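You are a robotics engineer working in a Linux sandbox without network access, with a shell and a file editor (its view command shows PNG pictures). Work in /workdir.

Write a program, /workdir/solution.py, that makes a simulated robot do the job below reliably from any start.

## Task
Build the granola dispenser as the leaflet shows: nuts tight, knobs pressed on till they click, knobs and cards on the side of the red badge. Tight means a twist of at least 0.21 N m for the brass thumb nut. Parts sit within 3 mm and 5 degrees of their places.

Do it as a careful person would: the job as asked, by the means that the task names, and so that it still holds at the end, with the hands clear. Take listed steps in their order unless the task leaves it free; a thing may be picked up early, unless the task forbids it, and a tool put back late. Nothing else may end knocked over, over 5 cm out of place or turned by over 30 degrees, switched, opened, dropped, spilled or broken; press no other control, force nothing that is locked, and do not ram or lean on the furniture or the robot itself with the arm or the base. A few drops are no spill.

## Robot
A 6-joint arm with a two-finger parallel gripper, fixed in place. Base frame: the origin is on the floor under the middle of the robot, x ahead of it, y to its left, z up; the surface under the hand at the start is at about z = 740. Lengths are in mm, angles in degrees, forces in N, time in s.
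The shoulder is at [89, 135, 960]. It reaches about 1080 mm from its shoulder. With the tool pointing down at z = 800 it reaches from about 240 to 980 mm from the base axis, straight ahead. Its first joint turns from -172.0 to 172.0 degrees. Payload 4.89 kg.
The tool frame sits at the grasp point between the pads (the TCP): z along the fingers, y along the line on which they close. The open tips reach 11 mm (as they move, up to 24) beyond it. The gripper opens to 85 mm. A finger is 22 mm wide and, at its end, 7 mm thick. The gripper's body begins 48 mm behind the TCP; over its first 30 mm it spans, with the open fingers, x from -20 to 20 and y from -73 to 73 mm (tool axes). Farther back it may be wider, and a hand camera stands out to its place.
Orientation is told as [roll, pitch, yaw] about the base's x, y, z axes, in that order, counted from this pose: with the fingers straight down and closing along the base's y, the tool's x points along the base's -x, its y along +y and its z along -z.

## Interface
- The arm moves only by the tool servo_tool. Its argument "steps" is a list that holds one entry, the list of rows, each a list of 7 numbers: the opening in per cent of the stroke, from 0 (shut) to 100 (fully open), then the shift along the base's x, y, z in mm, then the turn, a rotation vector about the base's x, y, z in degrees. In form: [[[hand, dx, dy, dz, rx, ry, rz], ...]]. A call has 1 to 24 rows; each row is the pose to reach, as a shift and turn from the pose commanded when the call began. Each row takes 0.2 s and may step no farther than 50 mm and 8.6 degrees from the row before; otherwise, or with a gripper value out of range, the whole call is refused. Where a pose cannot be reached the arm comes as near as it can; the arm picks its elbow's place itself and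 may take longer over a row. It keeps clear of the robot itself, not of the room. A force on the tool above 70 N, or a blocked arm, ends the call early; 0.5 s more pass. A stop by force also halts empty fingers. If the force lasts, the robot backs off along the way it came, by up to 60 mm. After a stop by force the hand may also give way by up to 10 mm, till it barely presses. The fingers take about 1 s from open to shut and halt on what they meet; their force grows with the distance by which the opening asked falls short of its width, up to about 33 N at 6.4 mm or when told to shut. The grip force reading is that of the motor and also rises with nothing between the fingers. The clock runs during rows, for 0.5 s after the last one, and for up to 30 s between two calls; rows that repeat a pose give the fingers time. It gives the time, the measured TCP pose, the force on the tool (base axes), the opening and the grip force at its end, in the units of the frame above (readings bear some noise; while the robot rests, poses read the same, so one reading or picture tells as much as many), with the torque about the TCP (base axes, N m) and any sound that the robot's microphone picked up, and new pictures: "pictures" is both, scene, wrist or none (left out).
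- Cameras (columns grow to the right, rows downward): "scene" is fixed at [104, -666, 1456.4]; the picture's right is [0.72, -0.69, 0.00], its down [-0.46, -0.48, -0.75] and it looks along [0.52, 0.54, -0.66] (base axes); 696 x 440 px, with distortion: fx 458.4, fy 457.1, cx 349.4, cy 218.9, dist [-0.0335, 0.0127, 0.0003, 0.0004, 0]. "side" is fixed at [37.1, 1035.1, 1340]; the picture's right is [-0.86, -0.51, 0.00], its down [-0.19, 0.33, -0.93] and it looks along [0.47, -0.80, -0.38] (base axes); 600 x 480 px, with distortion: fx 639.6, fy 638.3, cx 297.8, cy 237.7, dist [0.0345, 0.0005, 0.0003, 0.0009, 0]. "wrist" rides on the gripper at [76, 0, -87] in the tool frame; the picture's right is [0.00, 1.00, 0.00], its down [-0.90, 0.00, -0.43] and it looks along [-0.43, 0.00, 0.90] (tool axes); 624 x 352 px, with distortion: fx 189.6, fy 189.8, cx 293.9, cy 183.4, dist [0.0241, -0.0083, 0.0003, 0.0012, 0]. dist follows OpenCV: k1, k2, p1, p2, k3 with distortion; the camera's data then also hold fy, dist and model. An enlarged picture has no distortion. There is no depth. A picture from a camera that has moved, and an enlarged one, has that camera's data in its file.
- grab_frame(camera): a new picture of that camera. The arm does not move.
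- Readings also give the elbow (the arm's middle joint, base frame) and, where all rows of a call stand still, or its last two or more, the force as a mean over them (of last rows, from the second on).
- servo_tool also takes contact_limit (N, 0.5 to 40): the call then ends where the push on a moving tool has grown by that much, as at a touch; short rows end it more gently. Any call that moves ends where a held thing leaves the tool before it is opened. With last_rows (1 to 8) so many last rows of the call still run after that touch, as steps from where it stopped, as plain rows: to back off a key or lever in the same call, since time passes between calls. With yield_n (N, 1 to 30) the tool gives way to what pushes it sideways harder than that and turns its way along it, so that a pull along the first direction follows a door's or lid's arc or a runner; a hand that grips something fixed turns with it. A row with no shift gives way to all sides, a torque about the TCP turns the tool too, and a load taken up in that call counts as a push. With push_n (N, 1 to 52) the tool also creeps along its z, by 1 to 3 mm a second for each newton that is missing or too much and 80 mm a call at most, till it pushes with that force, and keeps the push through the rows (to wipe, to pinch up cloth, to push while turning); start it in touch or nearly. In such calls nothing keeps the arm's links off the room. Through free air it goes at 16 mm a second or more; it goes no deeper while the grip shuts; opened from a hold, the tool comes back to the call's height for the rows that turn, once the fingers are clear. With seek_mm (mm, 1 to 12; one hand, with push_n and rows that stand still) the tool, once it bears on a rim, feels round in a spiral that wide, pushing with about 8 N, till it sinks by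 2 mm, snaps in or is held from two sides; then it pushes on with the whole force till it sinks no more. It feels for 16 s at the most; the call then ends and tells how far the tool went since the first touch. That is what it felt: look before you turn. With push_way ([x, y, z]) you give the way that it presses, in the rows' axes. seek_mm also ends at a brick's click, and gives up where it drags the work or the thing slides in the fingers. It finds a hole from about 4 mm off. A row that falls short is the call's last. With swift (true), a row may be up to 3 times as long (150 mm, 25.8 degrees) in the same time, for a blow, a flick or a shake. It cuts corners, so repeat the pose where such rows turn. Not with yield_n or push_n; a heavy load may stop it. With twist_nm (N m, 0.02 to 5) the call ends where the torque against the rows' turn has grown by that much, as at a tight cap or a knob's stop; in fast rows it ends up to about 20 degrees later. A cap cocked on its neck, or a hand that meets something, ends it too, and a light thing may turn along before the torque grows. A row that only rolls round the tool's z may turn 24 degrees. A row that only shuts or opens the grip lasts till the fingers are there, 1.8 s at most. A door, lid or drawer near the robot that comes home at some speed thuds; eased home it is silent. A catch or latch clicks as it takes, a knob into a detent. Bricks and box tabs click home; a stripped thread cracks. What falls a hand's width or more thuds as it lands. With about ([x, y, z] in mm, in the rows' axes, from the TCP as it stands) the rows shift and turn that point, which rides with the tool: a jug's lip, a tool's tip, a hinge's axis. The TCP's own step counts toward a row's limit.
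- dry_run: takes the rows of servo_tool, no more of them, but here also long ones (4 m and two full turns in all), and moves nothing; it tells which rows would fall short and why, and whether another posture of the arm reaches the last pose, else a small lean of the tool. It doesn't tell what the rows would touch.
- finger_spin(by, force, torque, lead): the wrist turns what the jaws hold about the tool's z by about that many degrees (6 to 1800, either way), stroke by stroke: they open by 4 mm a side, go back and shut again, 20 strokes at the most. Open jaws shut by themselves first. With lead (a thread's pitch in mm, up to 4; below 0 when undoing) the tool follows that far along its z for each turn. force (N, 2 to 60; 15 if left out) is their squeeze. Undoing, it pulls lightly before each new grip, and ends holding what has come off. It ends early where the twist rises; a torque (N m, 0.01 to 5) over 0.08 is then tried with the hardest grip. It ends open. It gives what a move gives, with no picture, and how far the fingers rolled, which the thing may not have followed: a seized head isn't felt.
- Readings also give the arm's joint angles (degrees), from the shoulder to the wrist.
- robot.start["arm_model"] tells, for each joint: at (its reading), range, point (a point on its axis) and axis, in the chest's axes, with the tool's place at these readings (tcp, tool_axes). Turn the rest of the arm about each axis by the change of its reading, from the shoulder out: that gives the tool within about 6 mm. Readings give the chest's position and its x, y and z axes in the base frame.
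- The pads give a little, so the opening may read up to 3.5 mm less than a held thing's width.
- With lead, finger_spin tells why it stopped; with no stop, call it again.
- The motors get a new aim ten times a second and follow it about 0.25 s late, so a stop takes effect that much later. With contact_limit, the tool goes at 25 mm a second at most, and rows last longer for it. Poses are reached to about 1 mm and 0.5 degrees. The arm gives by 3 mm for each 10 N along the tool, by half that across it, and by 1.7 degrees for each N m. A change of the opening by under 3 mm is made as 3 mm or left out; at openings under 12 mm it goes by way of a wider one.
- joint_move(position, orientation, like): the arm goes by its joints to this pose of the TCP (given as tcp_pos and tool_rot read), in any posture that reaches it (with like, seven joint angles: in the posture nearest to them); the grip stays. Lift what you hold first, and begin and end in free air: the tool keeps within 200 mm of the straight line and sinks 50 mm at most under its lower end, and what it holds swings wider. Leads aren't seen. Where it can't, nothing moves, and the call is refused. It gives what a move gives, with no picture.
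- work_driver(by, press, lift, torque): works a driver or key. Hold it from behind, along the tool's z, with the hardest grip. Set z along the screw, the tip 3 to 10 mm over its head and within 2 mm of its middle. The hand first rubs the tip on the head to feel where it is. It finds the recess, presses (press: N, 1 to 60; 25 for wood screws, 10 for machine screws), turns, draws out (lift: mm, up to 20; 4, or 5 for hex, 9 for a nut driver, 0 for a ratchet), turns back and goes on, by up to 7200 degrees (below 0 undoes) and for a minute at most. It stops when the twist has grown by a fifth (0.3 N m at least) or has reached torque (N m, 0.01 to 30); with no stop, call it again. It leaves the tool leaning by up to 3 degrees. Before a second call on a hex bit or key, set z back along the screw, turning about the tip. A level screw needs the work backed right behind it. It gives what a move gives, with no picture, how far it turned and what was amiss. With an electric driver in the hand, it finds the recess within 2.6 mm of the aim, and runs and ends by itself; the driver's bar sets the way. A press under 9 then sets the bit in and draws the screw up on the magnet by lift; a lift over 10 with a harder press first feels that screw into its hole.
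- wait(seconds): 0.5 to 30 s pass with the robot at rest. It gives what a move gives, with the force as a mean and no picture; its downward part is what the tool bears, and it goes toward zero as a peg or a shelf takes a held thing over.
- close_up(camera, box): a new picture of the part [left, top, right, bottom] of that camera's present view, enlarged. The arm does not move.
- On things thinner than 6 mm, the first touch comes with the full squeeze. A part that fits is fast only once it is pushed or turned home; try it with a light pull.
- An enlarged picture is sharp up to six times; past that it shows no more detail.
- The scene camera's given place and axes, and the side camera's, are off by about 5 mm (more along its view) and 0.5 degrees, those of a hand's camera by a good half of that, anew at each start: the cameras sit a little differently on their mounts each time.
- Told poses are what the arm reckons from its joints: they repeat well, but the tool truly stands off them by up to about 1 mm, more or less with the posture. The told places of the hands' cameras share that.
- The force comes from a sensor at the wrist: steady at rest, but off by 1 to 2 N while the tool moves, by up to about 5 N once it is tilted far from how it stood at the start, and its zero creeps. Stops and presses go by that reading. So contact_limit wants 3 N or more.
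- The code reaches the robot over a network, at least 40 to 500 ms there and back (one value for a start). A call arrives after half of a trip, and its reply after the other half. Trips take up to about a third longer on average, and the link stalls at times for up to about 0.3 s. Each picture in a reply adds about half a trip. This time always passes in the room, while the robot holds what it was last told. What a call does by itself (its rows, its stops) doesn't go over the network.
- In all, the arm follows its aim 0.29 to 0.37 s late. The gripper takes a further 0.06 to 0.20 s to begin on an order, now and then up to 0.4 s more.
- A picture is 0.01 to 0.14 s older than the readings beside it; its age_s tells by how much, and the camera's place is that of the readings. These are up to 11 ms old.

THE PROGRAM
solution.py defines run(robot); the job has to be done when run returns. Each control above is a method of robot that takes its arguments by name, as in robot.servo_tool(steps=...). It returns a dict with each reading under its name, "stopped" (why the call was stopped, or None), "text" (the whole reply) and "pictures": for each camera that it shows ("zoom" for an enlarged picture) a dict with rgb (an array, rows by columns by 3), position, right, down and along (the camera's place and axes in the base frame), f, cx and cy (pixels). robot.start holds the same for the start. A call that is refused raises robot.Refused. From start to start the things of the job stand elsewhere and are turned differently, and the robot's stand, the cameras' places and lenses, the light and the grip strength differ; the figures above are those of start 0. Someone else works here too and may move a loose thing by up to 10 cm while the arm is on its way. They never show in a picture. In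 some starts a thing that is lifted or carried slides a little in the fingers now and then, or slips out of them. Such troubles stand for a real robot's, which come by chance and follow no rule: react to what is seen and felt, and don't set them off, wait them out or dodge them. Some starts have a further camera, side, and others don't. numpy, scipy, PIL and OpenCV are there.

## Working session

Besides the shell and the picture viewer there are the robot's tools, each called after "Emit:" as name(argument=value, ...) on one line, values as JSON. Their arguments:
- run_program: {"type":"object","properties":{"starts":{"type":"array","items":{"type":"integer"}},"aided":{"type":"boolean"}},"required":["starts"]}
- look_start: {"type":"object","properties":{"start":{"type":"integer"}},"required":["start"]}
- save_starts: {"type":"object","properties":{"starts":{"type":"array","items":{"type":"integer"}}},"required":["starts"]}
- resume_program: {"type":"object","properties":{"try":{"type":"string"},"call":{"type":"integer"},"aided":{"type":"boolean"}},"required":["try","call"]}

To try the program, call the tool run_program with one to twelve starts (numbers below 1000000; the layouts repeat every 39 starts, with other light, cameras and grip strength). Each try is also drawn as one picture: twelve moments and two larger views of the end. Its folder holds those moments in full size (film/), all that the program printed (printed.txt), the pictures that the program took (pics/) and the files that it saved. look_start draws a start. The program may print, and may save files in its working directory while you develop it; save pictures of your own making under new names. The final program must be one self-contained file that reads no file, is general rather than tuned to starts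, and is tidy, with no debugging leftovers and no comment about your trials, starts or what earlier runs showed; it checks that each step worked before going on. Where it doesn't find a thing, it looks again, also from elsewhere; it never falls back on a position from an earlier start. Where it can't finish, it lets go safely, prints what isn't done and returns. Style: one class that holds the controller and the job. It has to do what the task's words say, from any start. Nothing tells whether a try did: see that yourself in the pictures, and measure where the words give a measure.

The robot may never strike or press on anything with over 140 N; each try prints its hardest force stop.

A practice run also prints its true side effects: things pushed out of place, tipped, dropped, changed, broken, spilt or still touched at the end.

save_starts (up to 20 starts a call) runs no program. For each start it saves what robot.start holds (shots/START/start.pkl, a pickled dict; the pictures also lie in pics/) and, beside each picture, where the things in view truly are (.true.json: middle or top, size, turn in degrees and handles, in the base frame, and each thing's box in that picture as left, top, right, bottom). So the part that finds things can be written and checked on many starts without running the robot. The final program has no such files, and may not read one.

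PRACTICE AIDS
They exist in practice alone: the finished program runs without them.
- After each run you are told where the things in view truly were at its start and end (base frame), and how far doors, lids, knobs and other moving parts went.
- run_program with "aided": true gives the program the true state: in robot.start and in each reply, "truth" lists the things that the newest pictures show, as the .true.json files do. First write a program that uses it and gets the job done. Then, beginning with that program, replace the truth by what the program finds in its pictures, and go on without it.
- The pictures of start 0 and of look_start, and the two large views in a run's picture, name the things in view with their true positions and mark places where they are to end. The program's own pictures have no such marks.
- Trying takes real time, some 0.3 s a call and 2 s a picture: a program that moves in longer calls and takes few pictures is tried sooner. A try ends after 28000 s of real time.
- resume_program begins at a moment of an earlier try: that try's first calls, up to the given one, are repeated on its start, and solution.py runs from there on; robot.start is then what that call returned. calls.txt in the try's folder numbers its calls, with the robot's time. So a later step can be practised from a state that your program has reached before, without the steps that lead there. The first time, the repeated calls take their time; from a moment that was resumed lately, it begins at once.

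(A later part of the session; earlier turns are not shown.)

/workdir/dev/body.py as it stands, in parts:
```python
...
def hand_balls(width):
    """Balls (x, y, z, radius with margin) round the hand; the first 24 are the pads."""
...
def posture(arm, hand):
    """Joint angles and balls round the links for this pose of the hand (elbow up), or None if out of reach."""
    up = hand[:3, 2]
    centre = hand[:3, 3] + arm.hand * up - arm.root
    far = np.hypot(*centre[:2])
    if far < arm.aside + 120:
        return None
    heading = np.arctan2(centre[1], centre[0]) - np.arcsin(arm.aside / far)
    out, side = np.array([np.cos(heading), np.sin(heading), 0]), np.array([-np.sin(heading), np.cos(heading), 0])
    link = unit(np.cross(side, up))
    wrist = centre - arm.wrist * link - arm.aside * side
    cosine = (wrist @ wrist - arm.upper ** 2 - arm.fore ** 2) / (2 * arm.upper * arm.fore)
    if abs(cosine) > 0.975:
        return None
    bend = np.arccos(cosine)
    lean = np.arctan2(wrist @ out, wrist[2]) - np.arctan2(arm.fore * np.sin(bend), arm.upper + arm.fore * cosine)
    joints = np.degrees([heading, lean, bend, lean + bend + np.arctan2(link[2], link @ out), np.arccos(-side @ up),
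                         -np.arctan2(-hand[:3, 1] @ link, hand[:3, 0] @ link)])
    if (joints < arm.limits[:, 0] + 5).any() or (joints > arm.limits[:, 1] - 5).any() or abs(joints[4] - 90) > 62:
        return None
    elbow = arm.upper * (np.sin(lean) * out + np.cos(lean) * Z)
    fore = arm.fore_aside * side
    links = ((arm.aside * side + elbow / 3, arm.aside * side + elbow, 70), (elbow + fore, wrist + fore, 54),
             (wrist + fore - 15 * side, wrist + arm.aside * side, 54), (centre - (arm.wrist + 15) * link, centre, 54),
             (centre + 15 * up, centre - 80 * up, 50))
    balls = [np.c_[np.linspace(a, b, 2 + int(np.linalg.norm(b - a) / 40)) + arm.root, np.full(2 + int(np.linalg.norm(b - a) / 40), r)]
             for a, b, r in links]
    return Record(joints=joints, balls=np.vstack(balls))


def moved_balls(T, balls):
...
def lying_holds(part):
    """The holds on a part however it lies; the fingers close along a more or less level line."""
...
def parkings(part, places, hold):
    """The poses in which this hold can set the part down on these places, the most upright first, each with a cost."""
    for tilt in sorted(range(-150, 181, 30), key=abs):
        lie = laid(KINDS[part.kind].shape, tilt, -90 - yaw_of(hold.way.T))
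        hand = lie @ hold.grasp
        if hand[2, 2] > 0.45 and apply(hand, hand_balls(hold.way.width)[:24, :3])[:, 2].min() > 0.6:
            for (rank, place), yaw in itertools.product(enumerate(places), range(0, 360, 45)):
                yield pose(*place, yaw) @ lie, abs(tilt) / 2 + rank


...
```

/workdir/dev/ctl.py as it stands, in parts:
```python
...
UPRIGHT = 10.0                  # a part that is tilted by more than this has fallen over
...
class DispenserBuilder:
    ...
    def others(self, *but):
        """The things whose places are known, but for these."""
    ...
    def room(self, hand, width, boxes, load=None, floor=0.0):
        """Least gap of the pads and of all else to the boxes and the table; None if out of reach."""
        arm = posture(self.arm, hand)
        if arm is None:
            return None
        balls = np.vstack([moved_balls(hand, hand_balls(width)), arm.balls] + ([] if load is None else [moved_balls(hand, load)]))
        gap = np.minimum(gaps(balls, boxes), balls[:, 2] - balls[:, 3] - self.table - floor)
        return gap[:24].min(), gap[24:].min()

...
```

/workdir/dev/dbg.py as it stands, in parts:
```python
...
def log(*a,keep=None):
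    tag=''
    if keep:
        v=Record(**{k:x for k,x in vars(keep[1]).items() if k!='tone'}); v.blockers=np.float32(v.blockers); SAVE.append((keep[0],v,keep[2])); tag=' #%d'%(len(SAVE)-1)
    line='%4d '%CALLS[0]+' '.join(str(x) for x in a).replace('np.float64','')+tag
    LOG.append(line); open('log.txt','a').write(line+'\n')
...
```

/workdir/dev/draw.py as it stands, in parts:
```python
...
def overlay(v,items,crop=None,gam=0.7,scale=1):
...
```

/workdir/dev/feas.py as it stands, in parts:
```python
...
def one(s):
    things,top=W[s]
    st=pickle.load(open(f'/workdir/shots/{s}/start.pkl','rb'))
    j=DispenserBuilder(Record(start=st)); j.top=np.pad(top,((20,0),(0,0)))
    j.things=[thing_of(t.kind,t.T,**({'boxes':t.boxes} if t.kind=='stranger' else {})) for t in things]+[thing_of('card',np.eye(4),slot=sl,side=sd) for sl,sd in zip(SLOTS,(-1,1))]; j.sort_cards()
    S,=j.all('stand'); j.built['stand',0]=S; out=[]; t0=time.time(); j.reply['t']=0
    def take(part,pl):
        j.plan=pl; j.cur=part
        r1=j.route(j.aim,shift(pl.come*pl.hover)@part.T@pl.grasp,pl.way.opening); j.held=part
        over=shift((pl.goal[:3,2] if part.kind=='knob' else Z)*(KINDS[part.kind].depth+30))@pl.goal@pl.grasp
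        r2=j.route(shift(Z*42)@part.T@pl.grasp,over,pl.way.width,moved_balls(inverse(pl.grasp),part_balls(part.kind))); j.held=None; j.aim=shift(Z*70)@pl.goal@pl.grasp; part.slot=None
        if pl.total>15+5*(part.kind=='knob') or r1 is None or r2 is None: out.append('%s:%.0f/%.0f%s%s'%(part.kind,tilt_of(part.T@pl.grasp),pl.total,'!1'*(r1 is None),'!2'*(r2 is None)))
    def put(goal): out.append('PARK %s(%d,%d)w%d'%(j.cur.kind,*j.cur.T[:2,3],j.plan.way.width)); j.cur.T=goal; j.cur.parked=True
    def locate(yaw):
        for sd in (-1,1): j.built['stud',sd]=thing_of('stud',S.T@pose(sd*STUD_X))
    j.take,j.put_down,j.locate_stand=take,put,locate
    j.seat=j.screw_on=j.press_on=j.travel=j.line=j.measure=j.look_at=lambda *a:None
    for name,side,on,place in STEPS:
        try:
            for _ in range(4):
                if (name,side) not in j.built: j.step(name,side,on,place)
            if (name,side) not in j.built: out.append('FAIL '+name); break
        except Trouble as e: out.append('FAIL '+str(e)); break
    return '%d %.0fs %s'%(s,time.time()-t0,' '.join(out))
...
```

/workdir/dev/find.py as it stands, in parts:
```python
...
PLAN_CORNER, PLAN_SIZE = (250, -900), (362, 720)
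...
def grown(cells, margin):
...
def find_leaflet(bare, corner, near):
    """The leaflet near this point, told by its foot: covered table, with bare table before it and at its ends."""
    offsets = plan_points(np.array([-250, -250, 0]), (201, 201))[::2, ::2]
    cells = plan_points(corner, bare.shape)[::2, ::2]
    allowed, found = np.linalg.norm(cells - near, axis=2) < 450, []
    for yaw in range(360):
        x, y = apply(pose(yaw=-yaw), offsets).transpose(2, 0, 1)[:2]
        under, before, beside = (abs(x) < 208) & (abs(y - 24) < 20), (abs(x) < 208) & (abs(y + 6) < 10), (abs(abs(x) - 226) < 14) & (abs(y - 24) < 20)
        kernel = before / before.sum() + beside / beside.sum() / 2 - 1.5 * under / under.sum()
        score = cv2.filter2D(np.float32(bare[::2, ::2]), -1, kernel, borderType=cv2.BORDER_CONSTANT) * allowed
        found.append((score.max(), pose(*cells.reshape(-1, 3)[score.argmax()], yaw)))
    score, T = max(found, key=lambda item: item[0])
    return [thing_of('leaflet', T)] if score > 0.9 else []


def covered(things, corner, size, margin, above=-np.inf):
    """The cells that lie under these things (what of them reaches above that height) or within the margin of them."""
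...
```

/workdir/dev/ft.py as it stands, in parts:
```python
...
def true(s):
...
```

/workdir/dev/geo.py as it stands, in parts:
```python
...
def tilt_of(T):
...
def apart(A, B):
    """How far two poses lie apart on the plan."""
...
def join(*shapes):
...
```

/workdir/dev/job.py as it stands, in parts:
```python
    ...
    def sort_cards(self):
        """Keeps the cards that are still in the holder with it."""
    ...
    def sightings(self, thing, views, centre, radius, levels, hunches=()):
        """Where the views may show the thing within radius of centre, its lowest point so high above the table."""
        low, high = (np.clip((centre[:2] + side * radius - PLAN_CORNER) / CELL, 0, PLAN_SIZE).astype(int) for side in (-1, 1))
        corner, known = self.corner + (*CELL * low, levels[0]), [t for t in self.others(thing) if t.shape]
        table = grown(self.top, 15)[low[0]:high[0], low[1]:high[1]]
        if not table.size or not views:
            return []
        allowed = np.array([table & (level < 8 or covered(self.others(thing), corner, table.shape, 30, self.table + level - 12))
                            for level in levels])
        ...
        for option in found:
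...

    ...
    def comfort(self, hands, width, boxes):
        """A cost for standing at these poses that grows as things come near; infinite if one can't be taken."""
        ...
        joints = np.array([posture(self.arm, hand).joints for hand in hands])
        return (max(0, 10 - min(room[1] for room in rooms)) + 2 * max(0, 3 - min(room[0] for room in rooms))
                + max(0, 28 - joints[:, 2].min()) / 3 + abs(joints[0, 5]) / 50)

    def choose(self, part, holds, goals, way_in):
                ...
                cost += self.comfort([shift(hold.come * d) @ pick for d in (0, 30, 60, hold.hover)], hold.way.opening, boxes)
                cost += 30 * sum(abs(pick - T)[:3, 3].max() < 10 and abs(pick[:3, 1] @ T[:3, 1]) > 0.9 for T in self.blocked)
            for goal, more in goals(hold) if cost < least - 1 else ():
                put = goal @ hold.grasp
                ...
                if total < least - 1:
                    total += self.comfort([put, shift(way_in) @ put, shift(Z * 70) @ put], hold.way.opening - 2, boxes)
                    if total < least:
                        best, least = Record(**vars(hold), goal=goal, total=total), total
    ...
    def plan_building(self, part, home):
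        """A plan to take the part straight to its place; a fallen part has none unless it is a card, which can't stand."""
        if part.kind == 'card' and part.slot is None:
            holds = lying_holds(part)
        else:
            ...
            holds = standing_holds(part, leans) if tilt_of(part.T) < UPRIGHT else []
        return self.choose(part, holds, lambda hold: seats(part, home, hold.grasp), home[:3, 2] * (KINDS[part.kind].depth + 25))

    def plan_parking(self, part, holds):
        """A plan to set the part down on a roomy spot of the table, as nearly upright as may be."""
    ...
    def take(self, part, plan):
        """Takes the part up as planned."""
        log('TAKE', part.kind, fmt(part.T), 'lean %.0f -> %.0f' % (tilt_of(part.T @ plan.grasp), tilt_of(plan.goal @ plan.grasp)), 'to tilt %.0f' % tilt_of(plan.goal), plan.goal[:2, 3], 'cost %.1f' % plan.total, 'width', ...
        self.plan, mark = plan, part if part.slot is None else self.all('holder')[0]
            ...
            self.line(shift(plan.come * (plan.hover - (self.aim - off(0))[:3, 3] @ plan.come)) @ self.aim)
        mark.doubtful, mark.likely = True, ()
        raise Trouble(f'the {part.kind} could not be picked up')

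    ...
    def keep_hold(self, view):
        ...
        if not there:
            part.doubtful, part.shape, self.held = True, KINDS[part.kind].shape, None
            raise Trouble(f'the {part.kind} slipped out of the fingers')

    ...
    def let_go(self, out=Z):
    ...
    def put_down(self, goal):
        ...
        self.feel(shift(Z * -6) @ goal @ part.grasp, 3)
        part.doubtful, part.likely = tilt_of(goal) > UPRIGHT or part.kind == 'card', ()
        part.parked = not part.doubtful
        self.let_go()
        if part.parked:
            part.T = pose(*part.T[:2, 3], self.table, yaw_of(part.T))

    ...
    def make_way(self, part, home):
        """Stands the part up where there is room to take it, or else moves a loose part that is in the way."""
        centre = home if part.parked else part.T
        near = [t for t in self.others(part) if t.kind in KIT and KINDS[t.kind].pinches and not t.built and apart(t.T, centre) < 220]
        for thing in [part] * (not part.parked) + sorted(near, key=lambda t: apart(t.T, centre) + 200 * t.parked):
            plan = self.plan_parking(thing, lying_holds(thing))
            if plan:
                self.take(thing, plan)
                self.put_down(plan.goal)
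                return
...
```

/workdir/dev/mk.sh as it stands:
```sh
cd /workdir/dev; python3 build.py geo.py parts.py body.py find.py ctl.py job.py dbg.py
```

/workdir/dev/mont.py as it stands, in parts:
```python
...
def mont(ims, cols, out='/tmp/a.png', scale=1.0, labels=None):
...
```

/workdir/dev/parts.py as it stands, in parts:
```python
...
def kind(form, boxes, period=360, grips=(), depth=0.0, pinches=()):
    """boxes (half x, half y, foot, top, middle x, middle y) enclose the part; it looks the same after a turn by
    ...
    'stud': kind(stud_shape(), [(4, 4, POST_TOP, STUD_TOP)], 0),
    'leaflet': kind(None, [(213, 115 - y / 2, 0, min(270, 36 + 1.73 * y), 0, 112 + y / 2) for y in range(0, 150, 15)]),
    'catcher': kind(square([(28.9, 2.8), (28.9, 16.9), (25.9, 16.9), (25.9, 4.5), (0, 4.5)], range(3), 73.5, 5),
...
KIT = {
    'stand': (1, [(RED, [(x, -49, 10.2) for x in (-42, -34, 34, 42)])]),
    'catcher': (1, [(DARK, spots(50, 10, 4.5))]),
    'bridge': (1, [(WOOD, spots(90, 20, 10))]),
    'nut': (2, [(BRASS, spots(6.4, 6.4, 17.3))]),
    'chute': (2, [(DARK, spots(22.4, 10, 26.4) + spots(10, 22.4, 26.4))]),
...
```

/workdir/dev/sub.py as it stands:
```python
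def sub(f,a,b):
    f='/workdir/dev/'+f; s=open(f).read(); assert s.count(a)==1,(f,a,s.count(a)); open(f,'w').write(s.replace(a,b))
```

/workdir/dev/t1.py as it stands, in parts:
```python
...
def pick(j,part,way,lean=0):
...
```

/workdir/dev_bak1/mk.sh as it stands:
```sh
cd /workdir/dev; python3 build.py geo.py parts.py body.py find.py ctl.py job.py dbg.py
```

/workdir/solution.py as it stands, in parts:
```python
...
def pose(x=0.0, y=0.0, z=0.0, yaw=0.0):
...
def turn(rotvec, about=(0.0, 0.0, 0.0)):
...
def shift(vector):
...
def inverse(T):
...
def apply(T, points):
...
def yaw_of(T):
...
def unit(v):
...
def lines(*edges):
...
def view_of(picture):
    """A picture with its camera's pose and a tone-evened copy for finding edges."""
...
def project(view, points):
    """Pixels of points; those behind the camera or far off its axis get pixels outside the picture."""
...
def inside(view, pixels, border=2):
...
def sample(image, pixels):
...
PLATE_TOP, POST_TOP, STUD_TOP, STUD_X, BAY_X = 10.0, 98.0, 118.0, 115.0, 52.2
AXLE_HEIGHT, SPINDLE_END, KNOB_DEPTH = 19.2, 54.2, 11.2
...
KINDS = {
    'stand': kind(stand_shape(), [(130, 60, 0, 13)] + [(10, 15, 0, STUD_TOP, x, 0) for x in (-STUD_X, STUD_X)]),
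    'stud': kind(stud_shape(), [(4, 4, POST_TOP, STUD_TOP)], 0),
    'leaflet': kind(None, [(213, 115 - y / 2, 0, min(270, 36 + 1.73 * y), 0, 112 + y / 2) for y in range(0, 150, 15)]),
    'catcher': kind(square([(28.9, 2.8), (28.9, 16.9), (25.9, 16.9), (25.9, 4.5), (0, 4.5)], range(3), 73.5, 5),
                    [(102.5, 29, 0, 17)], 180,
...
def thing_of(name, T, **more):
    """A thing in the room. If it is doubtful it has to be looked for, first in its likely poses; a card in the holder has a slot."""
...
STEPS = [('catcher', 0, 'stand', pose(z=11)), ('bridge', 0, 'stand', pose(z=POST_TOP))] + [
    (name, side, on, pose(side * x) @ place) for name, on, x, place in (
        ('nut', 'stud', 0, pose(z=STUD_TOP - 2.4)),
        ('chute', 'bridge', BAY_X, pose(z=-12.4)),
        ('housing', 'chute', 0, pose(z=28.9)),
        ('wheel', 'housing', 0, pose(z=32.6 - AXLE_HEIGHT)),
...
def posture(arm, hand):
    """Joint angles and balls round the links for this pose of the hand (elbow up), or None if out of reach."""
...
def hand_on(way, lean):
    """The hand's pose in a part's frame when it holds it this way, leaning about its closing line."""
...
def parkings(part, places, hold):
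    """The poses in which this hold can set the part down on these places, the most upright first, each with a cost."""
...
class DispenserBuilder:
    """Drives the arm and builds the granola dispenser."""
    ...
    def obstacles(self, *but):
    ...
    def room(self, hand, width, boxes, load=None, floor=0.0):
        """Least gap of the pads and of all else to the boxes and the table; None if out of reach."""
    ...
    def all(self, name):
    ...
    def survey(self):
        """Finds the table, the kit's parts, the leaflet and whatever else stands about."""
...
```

```bash
cd /workdir/dev && ls /workdir/runs/*/survey.pkl | wc -l; grep -n "survey.pkl" -A3 *.py | head -12; cat > t12.py <<'E'
import sys,time,glob; sys.path.insert(0,'/workdir')
from solution import *
from mont import mont; from draw import overlay
W=pickle.load(open('/workdir/dev/world.pkl','rb')); ims=[]
for s in (11,17,0,1,2,4):
    d=pickle.load(open(sorted(glob.glob('/workdir/runs/*_start%d/survey.pkl'%s))[-1],'rb'))
    V=d if isinstance(d,list) else d[0]
    V=[view_of(v) if isinstance(v,dict) else v for v in V]
    for v in V:
        v.tone=cv2.GaussianBlur(16*np.sqrt(v.rgb.astype(np.float32)+6),(0,0),0.7); v.taken=None
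    L=[t for t in W[s][0] if t.kind=='leaflet'][0]
    # top edge: search y,z of a 400 mm line
    best=[]
    for y in range(100,220,3):
        for z in range(225,320,3):
            tot=0;n=0
            for v in V:
                p=apply(L.T,[(x,y+dy,z+dz) for dy,dz in((-2,-3),(2,3)) for x in range(-190,191,20)]); u=project(v,p); ok=inside(v,u).reshape(2,-1).all(0)
                if ok.sum()>5:
                    c=sample(v.tone,u).reshape(2,-1,3); tot+=np.minimum(np.linalg.norm(c[0]-c[1],axis=1),40)[ok].sum(); n+=ok.sum()
            best.append((tot/max(n,30),y,z,n))
    print(s,L.T[:2,3].round(),round(yaw_of(L.T)),[tuple(round(float(a)) for a in b) for b in sorted(best)[::-1][:4]])
    sh=lines([(-213,0,0),(213,0,0)],[(-213,150,260),(213,150,260)],*[[(x,0,0),(x,150,260)] for x in(-213,213)])
    vs=sorted(V,key=lambda v:-inside(v,project(v,apply(L.T,sh.edges.reshape(-1,3)))).sum()+np.linalg.norm((v.T-L.T)[:2,3])/1000)[:1]
    ims+=[overlay(v,[(sh,L.T)]) for v in vs]
mont(ims,2)
E
python3 t12.py
```

```text
12
sv.py:5:    st,ps=pickle.load(open(f'/workdir/runs/012_start{s}/survey.pkl','rb'))
sv.py-6-    return st,[view_of(p) for p in ps]
sv.py-7-STARTS=[0,1,2,3,4,5,6,7,8,9,11,17]
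--
t2.py:25:    pickle.dump((robot.start,out),open('survey.pkl','wb'))Traceback (most recent call last):
  File "/workdir/dev/t12.py", line 10, in <module>
    v.tone=cv2.GaussianBlur(16*np.sqrt(v.rgb.astype(np.float32)+6),(0,0),0.7); v.taken=None
                                       ^^^^^
AttributeError: 'str' object has no attribute 'rgb'
```

```bash
cd /workdir/dev && sed -i 's/V=d if isinstance(d,list) else d\[0\]/V=d[1]/' t12.py && python3 t12.py
```

```text
11 [ 510. -210.] 92 [(0, 217, 318, 0), (0, 217, 315, 0), (0, 217, 312, 0), (0, 217, 309, 0)]
17 [ 425. -260.] 89 [(0, 217, 318, 0), (0, 217, 315, 0), (0, 217, 312, 0), (0, 217, 309, 0)]
0 [895. 135.] -88 [(17, 100, 228, 21), (16, 103, 225, 21), (16, 100, 225, 23), (13, 100, 231, 11)]
1 [940. 130.] -90 [(0, 217, 318, 0), (0, 217, 315, 0), (0, 217, 312, 0), (0, 217, 309, 0)]
2 [955. 140.] -91 [(0, 217, 318, 0), (0, 217, 315, 0), (0, 217, 312, 0), (0, 217, 309, 0)]
4 [1005.   90.] -91 [(0, 217, 318, 0), (0, 217, 315, 0), (0, 217, 312, 0), (0, 217, 309, 0)]
```

View /tmp/a.png

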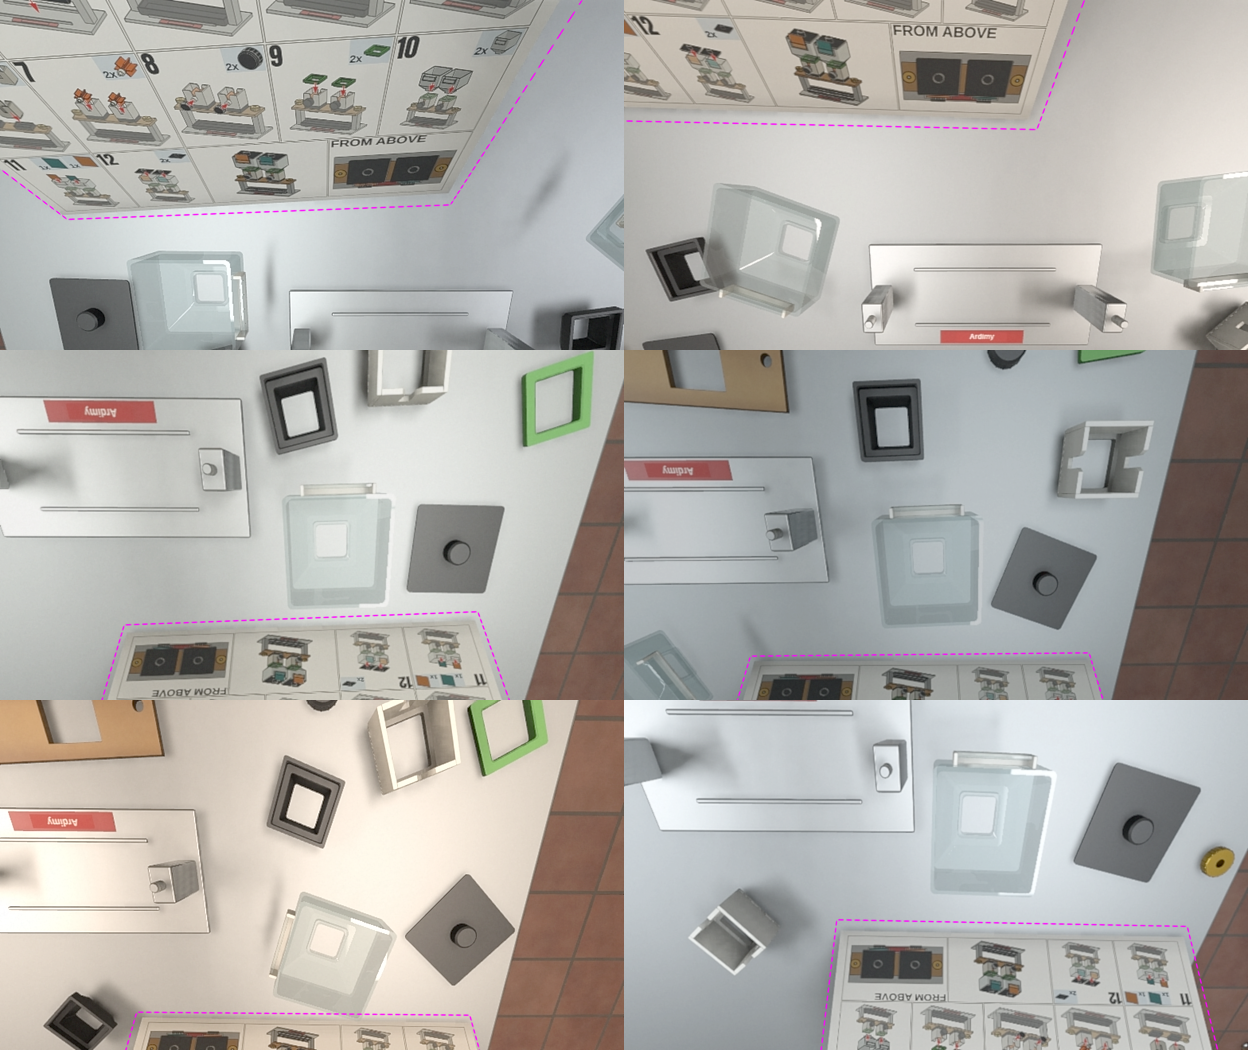

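```bash
cd /workdir/dev && cat > t13.py <<'E'
import sys; sys.path.insert(0,'/workdir')
from solution import *
W=pickle.load(open('/workdir/dev/world.pkl','rb')); k=0
P={1:[(686,345),(795,130),(600,61)],2:[(1168,350),(1259,132),(1017,50)],4:[(693,781),(804,562),(631,521)]}
for s in (11,17,0,1,2,4,5,6):
    things,top=W[s]; st=pickle.load(open(f'/workdir/shots/{s}/start.pkl','rb')); L=[t for t in things if t.kind=='leaflet'][0]
    for cam in ('scene','side'):
        if cam not in st['pictures']: continue
        v=view_of(st['pictures'][cam]); d=unit(v.T[:3,3]-L.T[:3,3])@L.T[:3,:3]
        if abs(d[0])<0.55: continue
        c=(project(v,apply(L.T,(0,100,100)))*2).astype(int)
        if k in P:
            px=(np.array(P[k],float)-(440*(k%3),440*(k//3))+c+30-250-.5)/2
            r=np.c_[cv2.undistortPoints(px[:,None],np.array([[v.f[0],0,v.c[0]],[0,v.f[1],v.c[1]],[0,0,1]]),np.array(v.dist))[:,0],np.ones(3)]@v.T[:3,:3].T@L.T[:3,:3]
            e=apply(inverse(L.T),v.T[:3,3]); f=e+r[0]*(4-e[2])/r[0,2]; t=e+r[1]*(f[0]-e[0])/r[1,0]; t2=e+r[2]*(t[2]-e[2])/r[2,2]
            print(s,cam,f.round(),t.round(),t2.round(),'len',np.linalg.norm(t-f).round(),'ang',np.degrees(np.arctan2(t[2]-f[2],t[1]-f[1])).round())
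        k+=1
E
python3 t13.py
```

```text
17 side [177.  13.   4.] [177. 163. 264.] [-247.  163.  264.] len 300.0 ang 60.0
0 scene [190.  28.   4.] [190. 173. 263.] [-249.  182.  263.] len 297.0 ang 61.0
1 side [213.  15.   4.] [213. 163. 263.] [-204.  168.  263.] len 298.0 ang 60.0
```

```bash
cd /workdir/dev && python3 - <<'E'
from sub import sub
sub('parts.py',"[(213, 115 - y / 2, 0, min(270, 36 + 1.73 * y), 0, 112 + y / 2) for y in range(0, 150, 15)]","[(215, 114 - 0.69 * y, 0, 26 + 1.73 * y, 0, 114 + 0.31 * y) for y in range(0, 150, 10)]")
sub('body.py',"arm.aside * side + elbow, 70)","arm.aside * side + elbow, 62)")
sub('feas.py',"""    def put(goal)""","""    def put(goal)""")
E
sh mk.sh; OMP_NUM_THREADS=1 python3 feas.py 11 17 2>&1 | tail -22;  python3 t11.py | grep -v "^pu\|^\[(" | sed 's/np.float64//g; s/\(\.[0-9]\)[0-9]*/\1/g'
```

```text
11 4s PARK nut(874,-354)w28 knob:45/11!2 PARK seal(750,-462)w58 FAIL the knob is out of reach
17 6s nut:30/20 PARK nut(676,-554)w28 seal:15/17
pick [((6.9), (-23.3)), ((6.9), (-23.3)), ((6.9), (-23.3)), ((6.9), (-23.3))]
pick [((6.9), (6.4)), ((6.9), (-6.3)), ((6.9), (6.4)), ((6.9), (-6.3))]
[-32.2   69.5  34.7 104.3  90.   -32.2 ]
leaflet -23.3 [ 327.9  -10.6 1046.8   62.  ]
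pick [((6.9), (-19.6)), ((6.9), (-19.6)), ((6.9), (-19.6)), ((6.9), (-19.6))]
pick [((6.9), (-1.0)), ((6.9), (17.4)), ((6.9), (-1.0)), ((6.9), (17.4))]
[-51.2  58.8  56.5 115.3  90.   -51.2]
leaflet -19.6 [ 240.3  -10.7 1033.3   62.  ]
```

```bash
cd /workdir/dev && cat > t11.py <<'E'
import sys,time; sys.path.insert(0,'/workdir')
from solution import *
W=pickle.load(open('/workdir/dev/world.pkl','rb'))
for s in (11,17):
    things,top=W[s]
    st=pickle.load(open(f'/workdir/shots/{s}/start.pkl','rb'))
    j=DispenserBuilder(Record(start=st))
    j.things=[thing_of(t.kind,t.T) for t in things if t.kind in('stand','leaflet')]
    S,=j.all('stand'); K=thing_of('knob',pose(700,200,740))
    for sd in (-1,1):
        home=S.T@pose(sd*BAY_X,0,98-12.4+28.9+32.6-AXLE_HEIGHT)@STEPS[10][3]
        print(s,sd,home[:3,3].round())
        for lean in (30,45,60,75,90):
            g=hand_on(KINDS['knob'].grips[0],lean); up=max(range(0,360,2),key=lambda a:(home@pose(yaw=a)@g)[2,2])
            r=[[j.room(shift(d)@home@pose(yaw=up+a)@g,46,j.obstacles()) for d in (0*Z,home[:3,2]*36,Z*70)] for a in range(-60,61,20)]
            print('  ',lean,['x' if None in q else int(min(map(min,q))) for q in r])
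E
python3 t11.py
```

```text
11 -1 [699. -99. 887.]
   30 ['x', 'x', 'x', 'x', 'x', 'x', 'x']
   45 ['x', 40, 'x', 'x', 'x', 'x', 'x']
   60 [71, 64, 'x', 48, 42, 3, 'x']
   75 [66, 'x', 'x', 48, 43, 40, 12]
   90 ['x', 'x', 56, 48, 42, 38, 26]
11 1 [699.   6. 887.]
   30 ['x', 'x', 'x', 'x', 'x', 'x', 'x']
   45 ['x', 'x', 'x', 'x', 'x', 'x', 'x']
   60 [44, 41, 'x', 'x', 56, 43, 2]
   75 [37, 40, 'x', 'x', 56, 64, 47]
   90 [26, 'x', 'x', 48, 56, 64, 47]
17 -1 [ 646. -149.  887.]
   30 ['x', 'x', 'x', 'x', 'x', 'x', 'x']
   45 [68, 62, 'x', 48, 41, 12, 'x']
   60 [71, 64, 'x', 48, 43, 35, -3]
   75 [66, 'x', 56, 48, 43, 40, 18]
   90 ['x', 64, 56, 48, 42, 38, 26]
17 1 [646. -44. 887.]
   30 ['x', 'x', 44, 'x', 'x', 'x', 'x']
   45 [46, 43, 'x', 'x', 55, 51, 27]
   60 [44, 41, 'x', 48, 56, 64, 39]
   75 [37, 40, 'x', 48, 56, 64, 52]
   90 ['x', 'x', 'x', 48, 56, 64, 47]
```

```bash
cd /workdir/dev && python3 - <<'E'
from sub import sub
sub('body.py','''    """The poses in which this hold can set the part down on these places, the most upright first, each with a cost."""
    for tilt in sorted(range(-150, 181, 30), key=abs):
''','''    """The poses in which this hold can set the part down on these places, each with a cost.

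    A knob is best laid on its side, as it goes on level; all else is best upright."""
    for cost, tilt in sorted((abs(abs(tilt) - 90 * (part.kind == 'knob')) / 2, tilt) for tilt in range(-150, 181, 30)):
''')
sub('body.py',"yield pose(*place, yaw) @ lie, abs(tilt) / 2 + rank","yield pose(*place, yaw) @ lie, cost + rank")
sub('job.py','''        """A plan to take the part straight to its place; a fallen part has none unless it is a card, which can't stand."""
        if part.kind == 'card' and part.slot is None:
''','''        """A plan to take the part straight to its place; of fallen parts only cards and knobs can have one."""
        if part.kind == 'card' and part.slot is None or part.kind == 'knob' and tilt_of(part.T) > UPRIGHT:
''')
sub('job.py','''                cost += 30 * sum(abs(pick - T)[:3, 3].max() < 10 and abs(pick[:3, 1] @ T[:3, 1]) > 0.9 for T in self.blocked)
''','''                cost += 30 * sum(np.linalg.norm((pick - T)[:3, 3]) < 10 and abs(pick[:3, 1] @ T[:3, 1]) > 0.9 for T in self.blocked)
''')
sub('job.py','''                    total += self.comfort([put, shift(way_in) @ put, shift(Z * 70) @ put], hold.way.opening - 2, boxes)
''','''                    total += self.comfort([shift(v) @ put for v in (0 * Z, way_in, (*way_in[:2], 70))], hold.way.opening - 2, boxes)
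''')
sub('job.py','''(KINDS[part.kind].depth + 25))''','''(KINDS[part.kind].depth + 30))''')
sub('job.py','''        part.doubtful, part.likely = tilt_of(goal) > UPRIGHT or part.kind == 'card', ()
        part.parked = not part.doubtful
        self.let_go()
        if part.parked:
''','''        part.doubtful, part.likely = tilt_of(goal) > UPRIGHT or part.kind == 'card', ()
        self.let_go()
        if not part.doubtful:
''')
sub('job.py','''        centre = home if part.parked else part.T
        near = [t for t in self.others(part) if t.kind in KIT and KINDS[t.kind].pinches and not t.built and apart(t.T, centre) < 220]
        for thing in [part] * (not part.parked) + sorted(near, key=lambda t: apart(t.T, centre) + 200 * t.parked):
            plan = self.plan_parking(thing, lying_holds(thing))
            if plan:
                self.take(thing, plan)
''','''        ready = part.parked and abs(tilt_of(part.T) - 90 * (part.kind == 'knob')) < UPRIGHT
        centre = home if ready else part.T
        near = [t for t in self.others(part) if t.kind in KIT and KINDS[t.kind].pinches and not t.built and apart(t.T, centre) < 220]
        for thing in [part] * (not ready) + sorted(near, key=lambda t: apart(t.T, centre) + 200 * t.parked):
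            plan = self.plan_parking(thing, lying_holds(thing))
            if plan:
                thing.parked = True
                self.take(thing, plan)
''')
sub('job.py','''            part.doubtful, part.shape, self.held = True, KINDS[part.kind].shape, None
''','''            part.doubtful, part.parked, part.shape, self.held = True, False, KINDS[part.kind].shape, None
''')
sub('job.py','''        mark.doubtful, mark.likely = True, ()
''','''        mark.doubtful, mark.parked, mark.likely = True, False, ()
''')
E
sh mk.sh; OMP_NUM_THREADS=1 python3 feas.py 2>&1 | tail -22
```

```text
0 6s chute:35/26
1 5s chute:25/17
2 5s lid:35/18
3 5s seal:0/19 PARK seal(818,-247)w58
4 6s PARK nut(930,298)w28 housing:25/15 seal:25/18
5 5s 
6 5s 
7 5s housing:35/20
8 5s 
9 6s knob:15/43 PARK knob(997,-168)w34
11 5s PARK nut(874,-354)w28 PARK seal(750,-462)w58 FAIL the knob is out of reach
17 6s nut:30/20 PARK nut(676,-554)w28 seal:15/17
```

```bash
cd /workdir/dev && cat > t11.py <<'E'
import sys,time; sys.path.insert(0,'/workdir')
from solution import *
import collections
W=pickle.load(open('/workdir/dev/world.pkl','rb'))
for s in (11,9):
    things,top=W[s]
    st=pickle.load(open(f'/workdir/shots/{s}/start.pkl','rb'))
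    j=DispenserBuilder(Record(start=st)); j.top=np.pad(top,((20,0),(0,0)))
    j.things=[thing_of(t.kind,t.T) for t in things if t.kind in('stand','leaflet','knob','seal','hopper','lid','holder')]
    print([(t.kind,*t.T[:2,3].round().astype(int).tolist()) for t in j.things])
    for K in j.all('knob'):
        H=lying_holds(K); B=j.obstacles(K)
        ok=[h for h in H if j.comfort([shift(h.come*d)@K.T@h.grasp for d in (0,30,60,h.hover)],46,B)<1e9]
        print(K.T[:2,3],len(H),collections.Counter((round(tilt_of(h.grasp))) for h in ok))
        p=j.plan_parking(K,H); print(p and (p.total,tilt_of(p.goal),tilt_of(p.grasp),p.goal[:2,3]))
        print(collections.Counter(round(tilt_of(T)) for h in ok for T,c in list(parkings(K,[Z],h))[::8]))
E
python3 t11.py
```

```text
[('lid', 628, -408), ('seal', 751, -462), ('lid', 577, 371), ('stand', 656, -46), ('seal', 693, 400), ('knob', 893, -472), ('holder', 853, 348), ('knob', 897, 225), ('hopper', 523, 195), ('hopper', 594, -269), ('leaflet', 510, -210)]
[ 893.24 -472.24] 1944 Counter()
None
Counter()
[896.53 224.93] 1944 Counter({0: 198, 15: 172, 30: 120, 45: 44, 60: 3})
(np.float64(14.284462658409186), np.float64(89.99999999999999), np.float64(29.999999999999993), array([720.32, 182.18]))
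Counter({30: 983, 60: 691, 0: 412, 90: 131, 120: 2})
[('stand', 848, 2), ('seal', 681, 376), ('lid', 882, 414), ('seal', 828, -315), ('lid', 859, -413), ('knob', 610, 262), ('knob', 997, -169), ('holder', 702, -296), ('hopper', 881, -197), ('hopper', 896, 246), ('leaflet', 985, 175)]
[610.49 261.8 ] 1944 Counter({15: 276, 30: 225, 0: 207, 45: 170, 60: 41})
(np.float64(14.959518088232553), np.float64(89.99999999999999), np.float64(29.999999999999993), array([642.82, 242.82]))
Counter({30: 1581, 60: 1080, 0: 719, 90: 337, 120: 28})
[ 997.02 -168.94] 1944 Counter({15: 4})
(np.float64(33.39229207008986), np.float64(59.999999999999986), np.float64(15.000000000000018), array([ 710.  , -156.71]))
Counter({30: 8, 60: 4, 0: 4})
```

```bash
cd /workdir/dev && cat > t14.py <<'E'
import sys,time; sys.path.insert(0,'/workdir')
from solution import *
W=pickle.load(open('/workdir/dev/world.pkl','rb'))
for s in (11,17):
    things,top=W[s]
    st=pickle.load(open(f'/workdir/shots/{s}/start.pkl','rb'))
    j=DispenserBuilder(Record(start=st)); L=[t for t in things if t.kind=='leaflet'][0]
    edge=apply(L.T,[(x,162,263) for x in range(-210,211,5)])
    for K in things:
        if K.kind not in('knob','nut','seal','lid'): continue
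        res=[]
        for az in range(0,360,10):
            for lean in range(0,61,5):
                h=pose(*K.T[:2,3],740+(8 if K.kind!='lid' else 20),az)@turn(Y*lean)@pose(z=22); p=posture(j.arm,h) or posture(j.arm,h@pose(yaw=180))
                if p is None: continue
                a,b=p.balls[p.balls[:,3]==62][[0,-1],:3]; ax=np.linspace(a,b,60)
                res.append((np.linalg.norm(ax[:,None]-edge,axis=2).min().round(),az,lean))
        if max(res)[0]<110: print(s,K.kind,K.T[:2,3].round(),max(res),'upright',max(r for r in res+[(0,0,0)] if r[2]==0)[0])
E
python3 t14.py; python3 - <<'E'
import glob,json,pickle
import numpy as np
for s in sorted(int(d.split('/')[-1]) for d in glob.glob('/workdir/shots/*')): 
    T={}
    for f in glob.glob('/workdir/shots/%d/pics/*.true.json'%s):
        d=json.load(open(f))
        for t in (d if isinstance(d,list) else d.get('things',[])): T[t['name']+str(t.get('middle'))]=t
    b=[t for t in T.values() if 'bridge' in t['name']]; l=[t['middle'][:2] for t in T.values() if 'lid' in t['name']]
    print(s,b and b[0]['middle'][:2],l,end=' | ')
E
```

```text
11 seal [ 751. -462.] (np.float64(109.0), 180, 30) upright 87.0
11 knob [ 893. -472.] (np.float64(60.0), 160, 35) upright 0
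11 nut [ 874. -355.] (np.float64(90.0), 160, 30) upright 45.0
17 seal [ 476. -532.] (np.float64(89.0), 80, 20) upright 83.0
17 lid [ 699. -461.] (np.float64(98.0), 100, 30) upright 78.0
17 nut [ 676. -554.] (np.float64(70.0), 110, 30) upright 49.0
17 knob [ 856. -400.] (np.float64(106.0), 70, 60) upright 59.0Traceback (most recent call last):
  File "<stdin>", line 8, in <module>
KeyError: 'middle'
```

```bash
cd /workdir/dev && python3 - <<'E'
from sub import sub
sub('parts.py',"""    'leaflet': kind(None, [(215, 114 - 0.69 * y, 0, 26 + 1.73 * y, 0, 114 + 0.31 * y) for y in range(0, 150, 10)]),
""","""    'leaflet': kind(None, [(217, 148.5, -3, 11, 0, 148.5)]),
    'easel': kind(None, [(215, 110, 0, 15, 0, 112), (215, 60, 0, 110, 0, 155), (215, 32, 0, 195, 0, 155)]),
""")
sub('find.py',"""    return [thing_of('leaflet', T)] if score > 0.9 else []""","""    return [thing_of('easel', T), thing_of('leaflet', T @ pose(0, 12, 4) @ turn(X * 60))] if score > 0.9 else []""")
sub('find.py','''"""The leaflet near this point, told by''','''"""The leaflet and its easel near this point, told by''')
sub('body.py',"arm.aside * side + elbow, 62)","arm.aside * side + elbow, 52)")
sub('body.py',"""    balls = [np.c_[np.linspace(a, b, 2 + int(np.linalg.norm(b - a) / 40)) + arm.root, np.full(2 + int(np.linalg.norm(b - a) / 40), r)]
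             for a, b, r in links]
""","""    balls = [np.linspace((*a + arm.root, r), (*b + arm.root, r), 2 + int(np.linalg.norm(b - a) / 25)) for a, b, r in links]
""")
sub('body.py',"""    links = ((arm.aside * side + elbow / 3, arm.aside * side + elbow, 52), (elbow + fore, wrist + fore, 54),
""","""    links = ((arm.aside * side + elbow / 3, arm.aside * side + elbow, 52), (arm.aside * side + elbow, elbow + fore, 64),
             (elbow + fore, wrist + fore, 54),
""")
sub('ctl.py','''        """Least gap of the pads and of all else to the boxes and the table; None if out of reach."""''','''        """Least gaps of the pads, the hand with its load and the arm to the boxes and the table; None if out of reach."""''')
sub('ctl.py','''        balls = np.vstack([moved_balls(hand, hand_balls(width)), arm.balls] + ([] if load is None else [moved_balls(hand, load)]))
''','''        balls = np.vstack([moved_balls(hand, hand_balls(width))] + ([] if load is None else [moved_balls(hand, load)]) + [arm.balls])
''')
sub('ctl.py','''        return gap[:24].min(), gap[24:].min()''','''        return gap[:24].min(), gap[24:-len(arm.balls)].min(), gap[-len(arm.balls):].min()''')
sub('job.py','''        return (max(0, 10 - min(room[1] for room in rooms)) + 2 * max(0, 3 - min(room[0] for room in rooms))
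                + max(0, 28 - joints[:, 2].min()) / 3 + abs(joints[0, 5]) / 50)''','''        return np.maximum(0, (3, 10, 25) - np.min(rooms, axis=0)) @ (2, 1, 1) + max(0, 28 - joints[:, 2].min()) / 3 + abs(joints[0, 5]) / 50''')
sub('job.py','''        table = grown(self.top, 15)[low[0]:high[0], low[1]:high[1]]
''','''        table = (grown(self.top, 15) & ~covered(self.all('easel'), self.corner, PLAN_SIZE, 0))[low[0]:high[0], low[1]:high[1]]
''')
sub('job.py',"covered(self.others(thing), corner, table.shape, 30,","covered(known, corner, table.shape, 30,")
sub('feas.py',"j.sort_cards()\n","j.sort_cards()\n    for L in j.all('leaflet'): j.things.append(thing_of('easel',L.T)); L.T=L.T@pose(0,12,4)@turn(X*60)\n")
E
sh mk.sh; OMP_NUM_THREADS=1 python3 feas.py 11 17 9 4 2>&1 | tail -22; cat an.py
```

```text
11 6s PARK nut(874,-354)w28 knob:30/32 PARK knob(893,-472)w34
17 7s nut:15/20 PARK nut(676,-554)w28
9 5s knob:15/43 PARK knob(997,-168)w34
4 6s PARK nut(930,298)w28 housing:25/19 seal:25/18
import sys,re,glob
for d in sorted(glob.glob('/workdir/runs/%s*'%sys.argv[1])):
    out=[]; step=''; L=open(d+'/log.txt').read().split('\n'); shorts=0; knob=[]
    def nums(s): return [float(x) for x in re.findall(r'-?\d+\.\d*(?:e-?\d+)?',s)]
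    def flush():
        global shorts,knob
        if shorts>1 and not step.startswith('knob'): out.append('%s probes%d'%(step,shorts))
        if knob: out.append('%s %s'%(step,'/'.join(knob)))
        shorts=0; knob=[]
    for l in L:
        m=re.match(r' *(\d+) +(.*)',l)
        if not m:
            if re.match(r'\S*(Error|Trouble|Refused)',l): out.append('!! '+l[:120])
            continue
        c,t=m.groups(); tag=(re.findall(r'#\d+',t) or [''])[0]
        if t.startswith('STEP'): flush(); step=''.join(t.split()[1:3])
        elif t.startswith('short'):
            shorts+=1
            if step.startswith('knob'): knob.append('%.1f'%nums(t)[0])
        elif t.startswith('in hand'):
            n=nums(t)
            if (max(map(abs,n[:3]))>1.3 or abs(n[4])>3 or n[6]<0.45) and not step.startswith('card'): out.append('%s@%s hand(%.1f,%.1f,%.1f,%.1f°)%.2f%s'%(step,c,*n[:3],n[4],n[6],tag))
        elif t.startswith('measure'):
            n=nums(t)
            if n[6]<(0.38 if 'hopper' in t else 0.55) or max(map(abs,n[:3]))>3.2: out.append('%s@%s %s(%.1f,%.1f)%.2f%s'%(step,c,t.split()[1],n[0],n[1],n[6],tag))
        elif t.startswith(('find again','found at','lost','NOT','!')): out.append('%s@%s %s'%(step,c,re.sub(r' +',' ',t)[:70]))
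        elif t.startswith('stop') and 'touch' not in t[:11]: out.append('%s@%s %s'%(step,c,t[:100]))
        elif 'heard' in t and not step.startswith('knob'): out.append('%s@%s %s'%(step,c,t[t.index('heard'):][:60]))
        elif t.startswith('calibration'): 
            n=nums(t)
            if n[-1]<0.65: out.append('cal %.2f'%n[-1])
    flush(); print(d.split('/')[-1],'last',step,'|','; '.join(out)[:int(sys.argv[2]) if len(sys.argv)>2 else 900])
```

```bash
cd /workdir/dev && cat > an.py <<'E'
import sys,re,glob
def nums(s): return [float(x) for x in re.findall(r'-?\d+\.\d*(?:e-?\d+)?',s)]
for d in sorted(glob.glob('/workdir/runs/%s*'%sys.argv[1])):
    out=[]; step=''; L=open(d+'/log.txt').read().split('\n'); shorts=0; c=0
    def flush():
        global shorts
        if shorts>(2 if 'knob' not in step else 4): out.append('%s probes%d'%(step,shorts))
        shorts=0
    for l in L:
        m=re.match(r' *(\d+) +(.*)',l)
        if not m:
            if re.match(r'\S*(Error|Trouble|Refused)',l): out.append('!! '+l[:120])
            continue
        c,t=m.groups(); tag=(re.findall(r'#\d+',t) or [''])[0]; n=nums(t); t=re.sub(r' +',' ',t)
        if t.startswith('checkpoint'): flush(); step=''.join(t.split()[1:3])
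        elif t.startswith('short'): shorts+=1
        elif t.startswith('found'):
            if not t.endswith('[]'): out.append('missing '+t[t.rindex('['):])
        elif t.startswith('TAKE'):
            g=re.search(r'lean (\d+) -> (\d+) to tilt (\d+) \[ ?(\S+) +(\S+?) ?\] cost (\S+)',t)
            if t.split()[1] not in step or float(g[6])>22 or 'PARK' in t or abs(n[3])+abs(n[4])>8: out.append('@%s take %s %s>%s t%s c%.0f'%(c,t.split()[1],g[1],g[2],g[3],float(g[6])))
        elif t.startswith('in hand'):
            if n[6]<0.45 and 'card' not in step: out.append('%s@%s hand %.2f%s'%(step,c,n[6],tag))
        elif t.startswith('measure'):
            if n[6]<(0.38 if 'hopper' in t else 0.5): out.append('%s@%s %s %.2f%s'%(step,c,t.split()[1],n[6],tag))
        elif t.startswith('TROUBLE'): out.append('\n   %s@%s %s'%(step,c,t[12:70]))
        elif t.startswith('neighbour'): out.append(t)
        elif t.startswith('sighting'):
            g=re.search(r'sighting (\w+) (\d+) range\((\d+).*\[(.*)\] tilt (\d+) share (\S+) colour (\S+) merit (\S+)',t)
            if not out or not out[-1].startswith('s%s@%s'%(g[2],c)): out.append('s%s@%s %s(%s)t%s %s/%s/%s'%(g[2],c,g[1],','.join('%.0f'%x for x in nums(g[4])),g[5],g[6],g[7],g[8]))
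        elif t.startswith('confirm'): out[-1]+=tag
        elif t.startswith('stop') and 'touch' not in t[:11] and 'left the tool' not in t: out.append('%s@%s %s'%(step,c,t[:90]))
        elif t.startswith('calibration') and min(n[12:])<0.6: out.append('cal %.2f'%min(n[12:]))
    flush(); print(d.split('/')[-1],'calls',c,open(d+'/printed.txt').read().strip().split('\n')[-1][:40],'|','; '.join(out)[:int(sys.argv[2]) if len(sys.argv)>2 else 1200])
E
sed -i "s/'cost %.1f' % plan.total, 'width'/'cost %.1f' % plan.total, 'PARK' * part.parked, 'width'/" job.py; sh mk.sh; ls RESUME EXP.py 2>&1 | tail -1
```

```text
ls: cannot access 'EXP.py': No such file or directory
```

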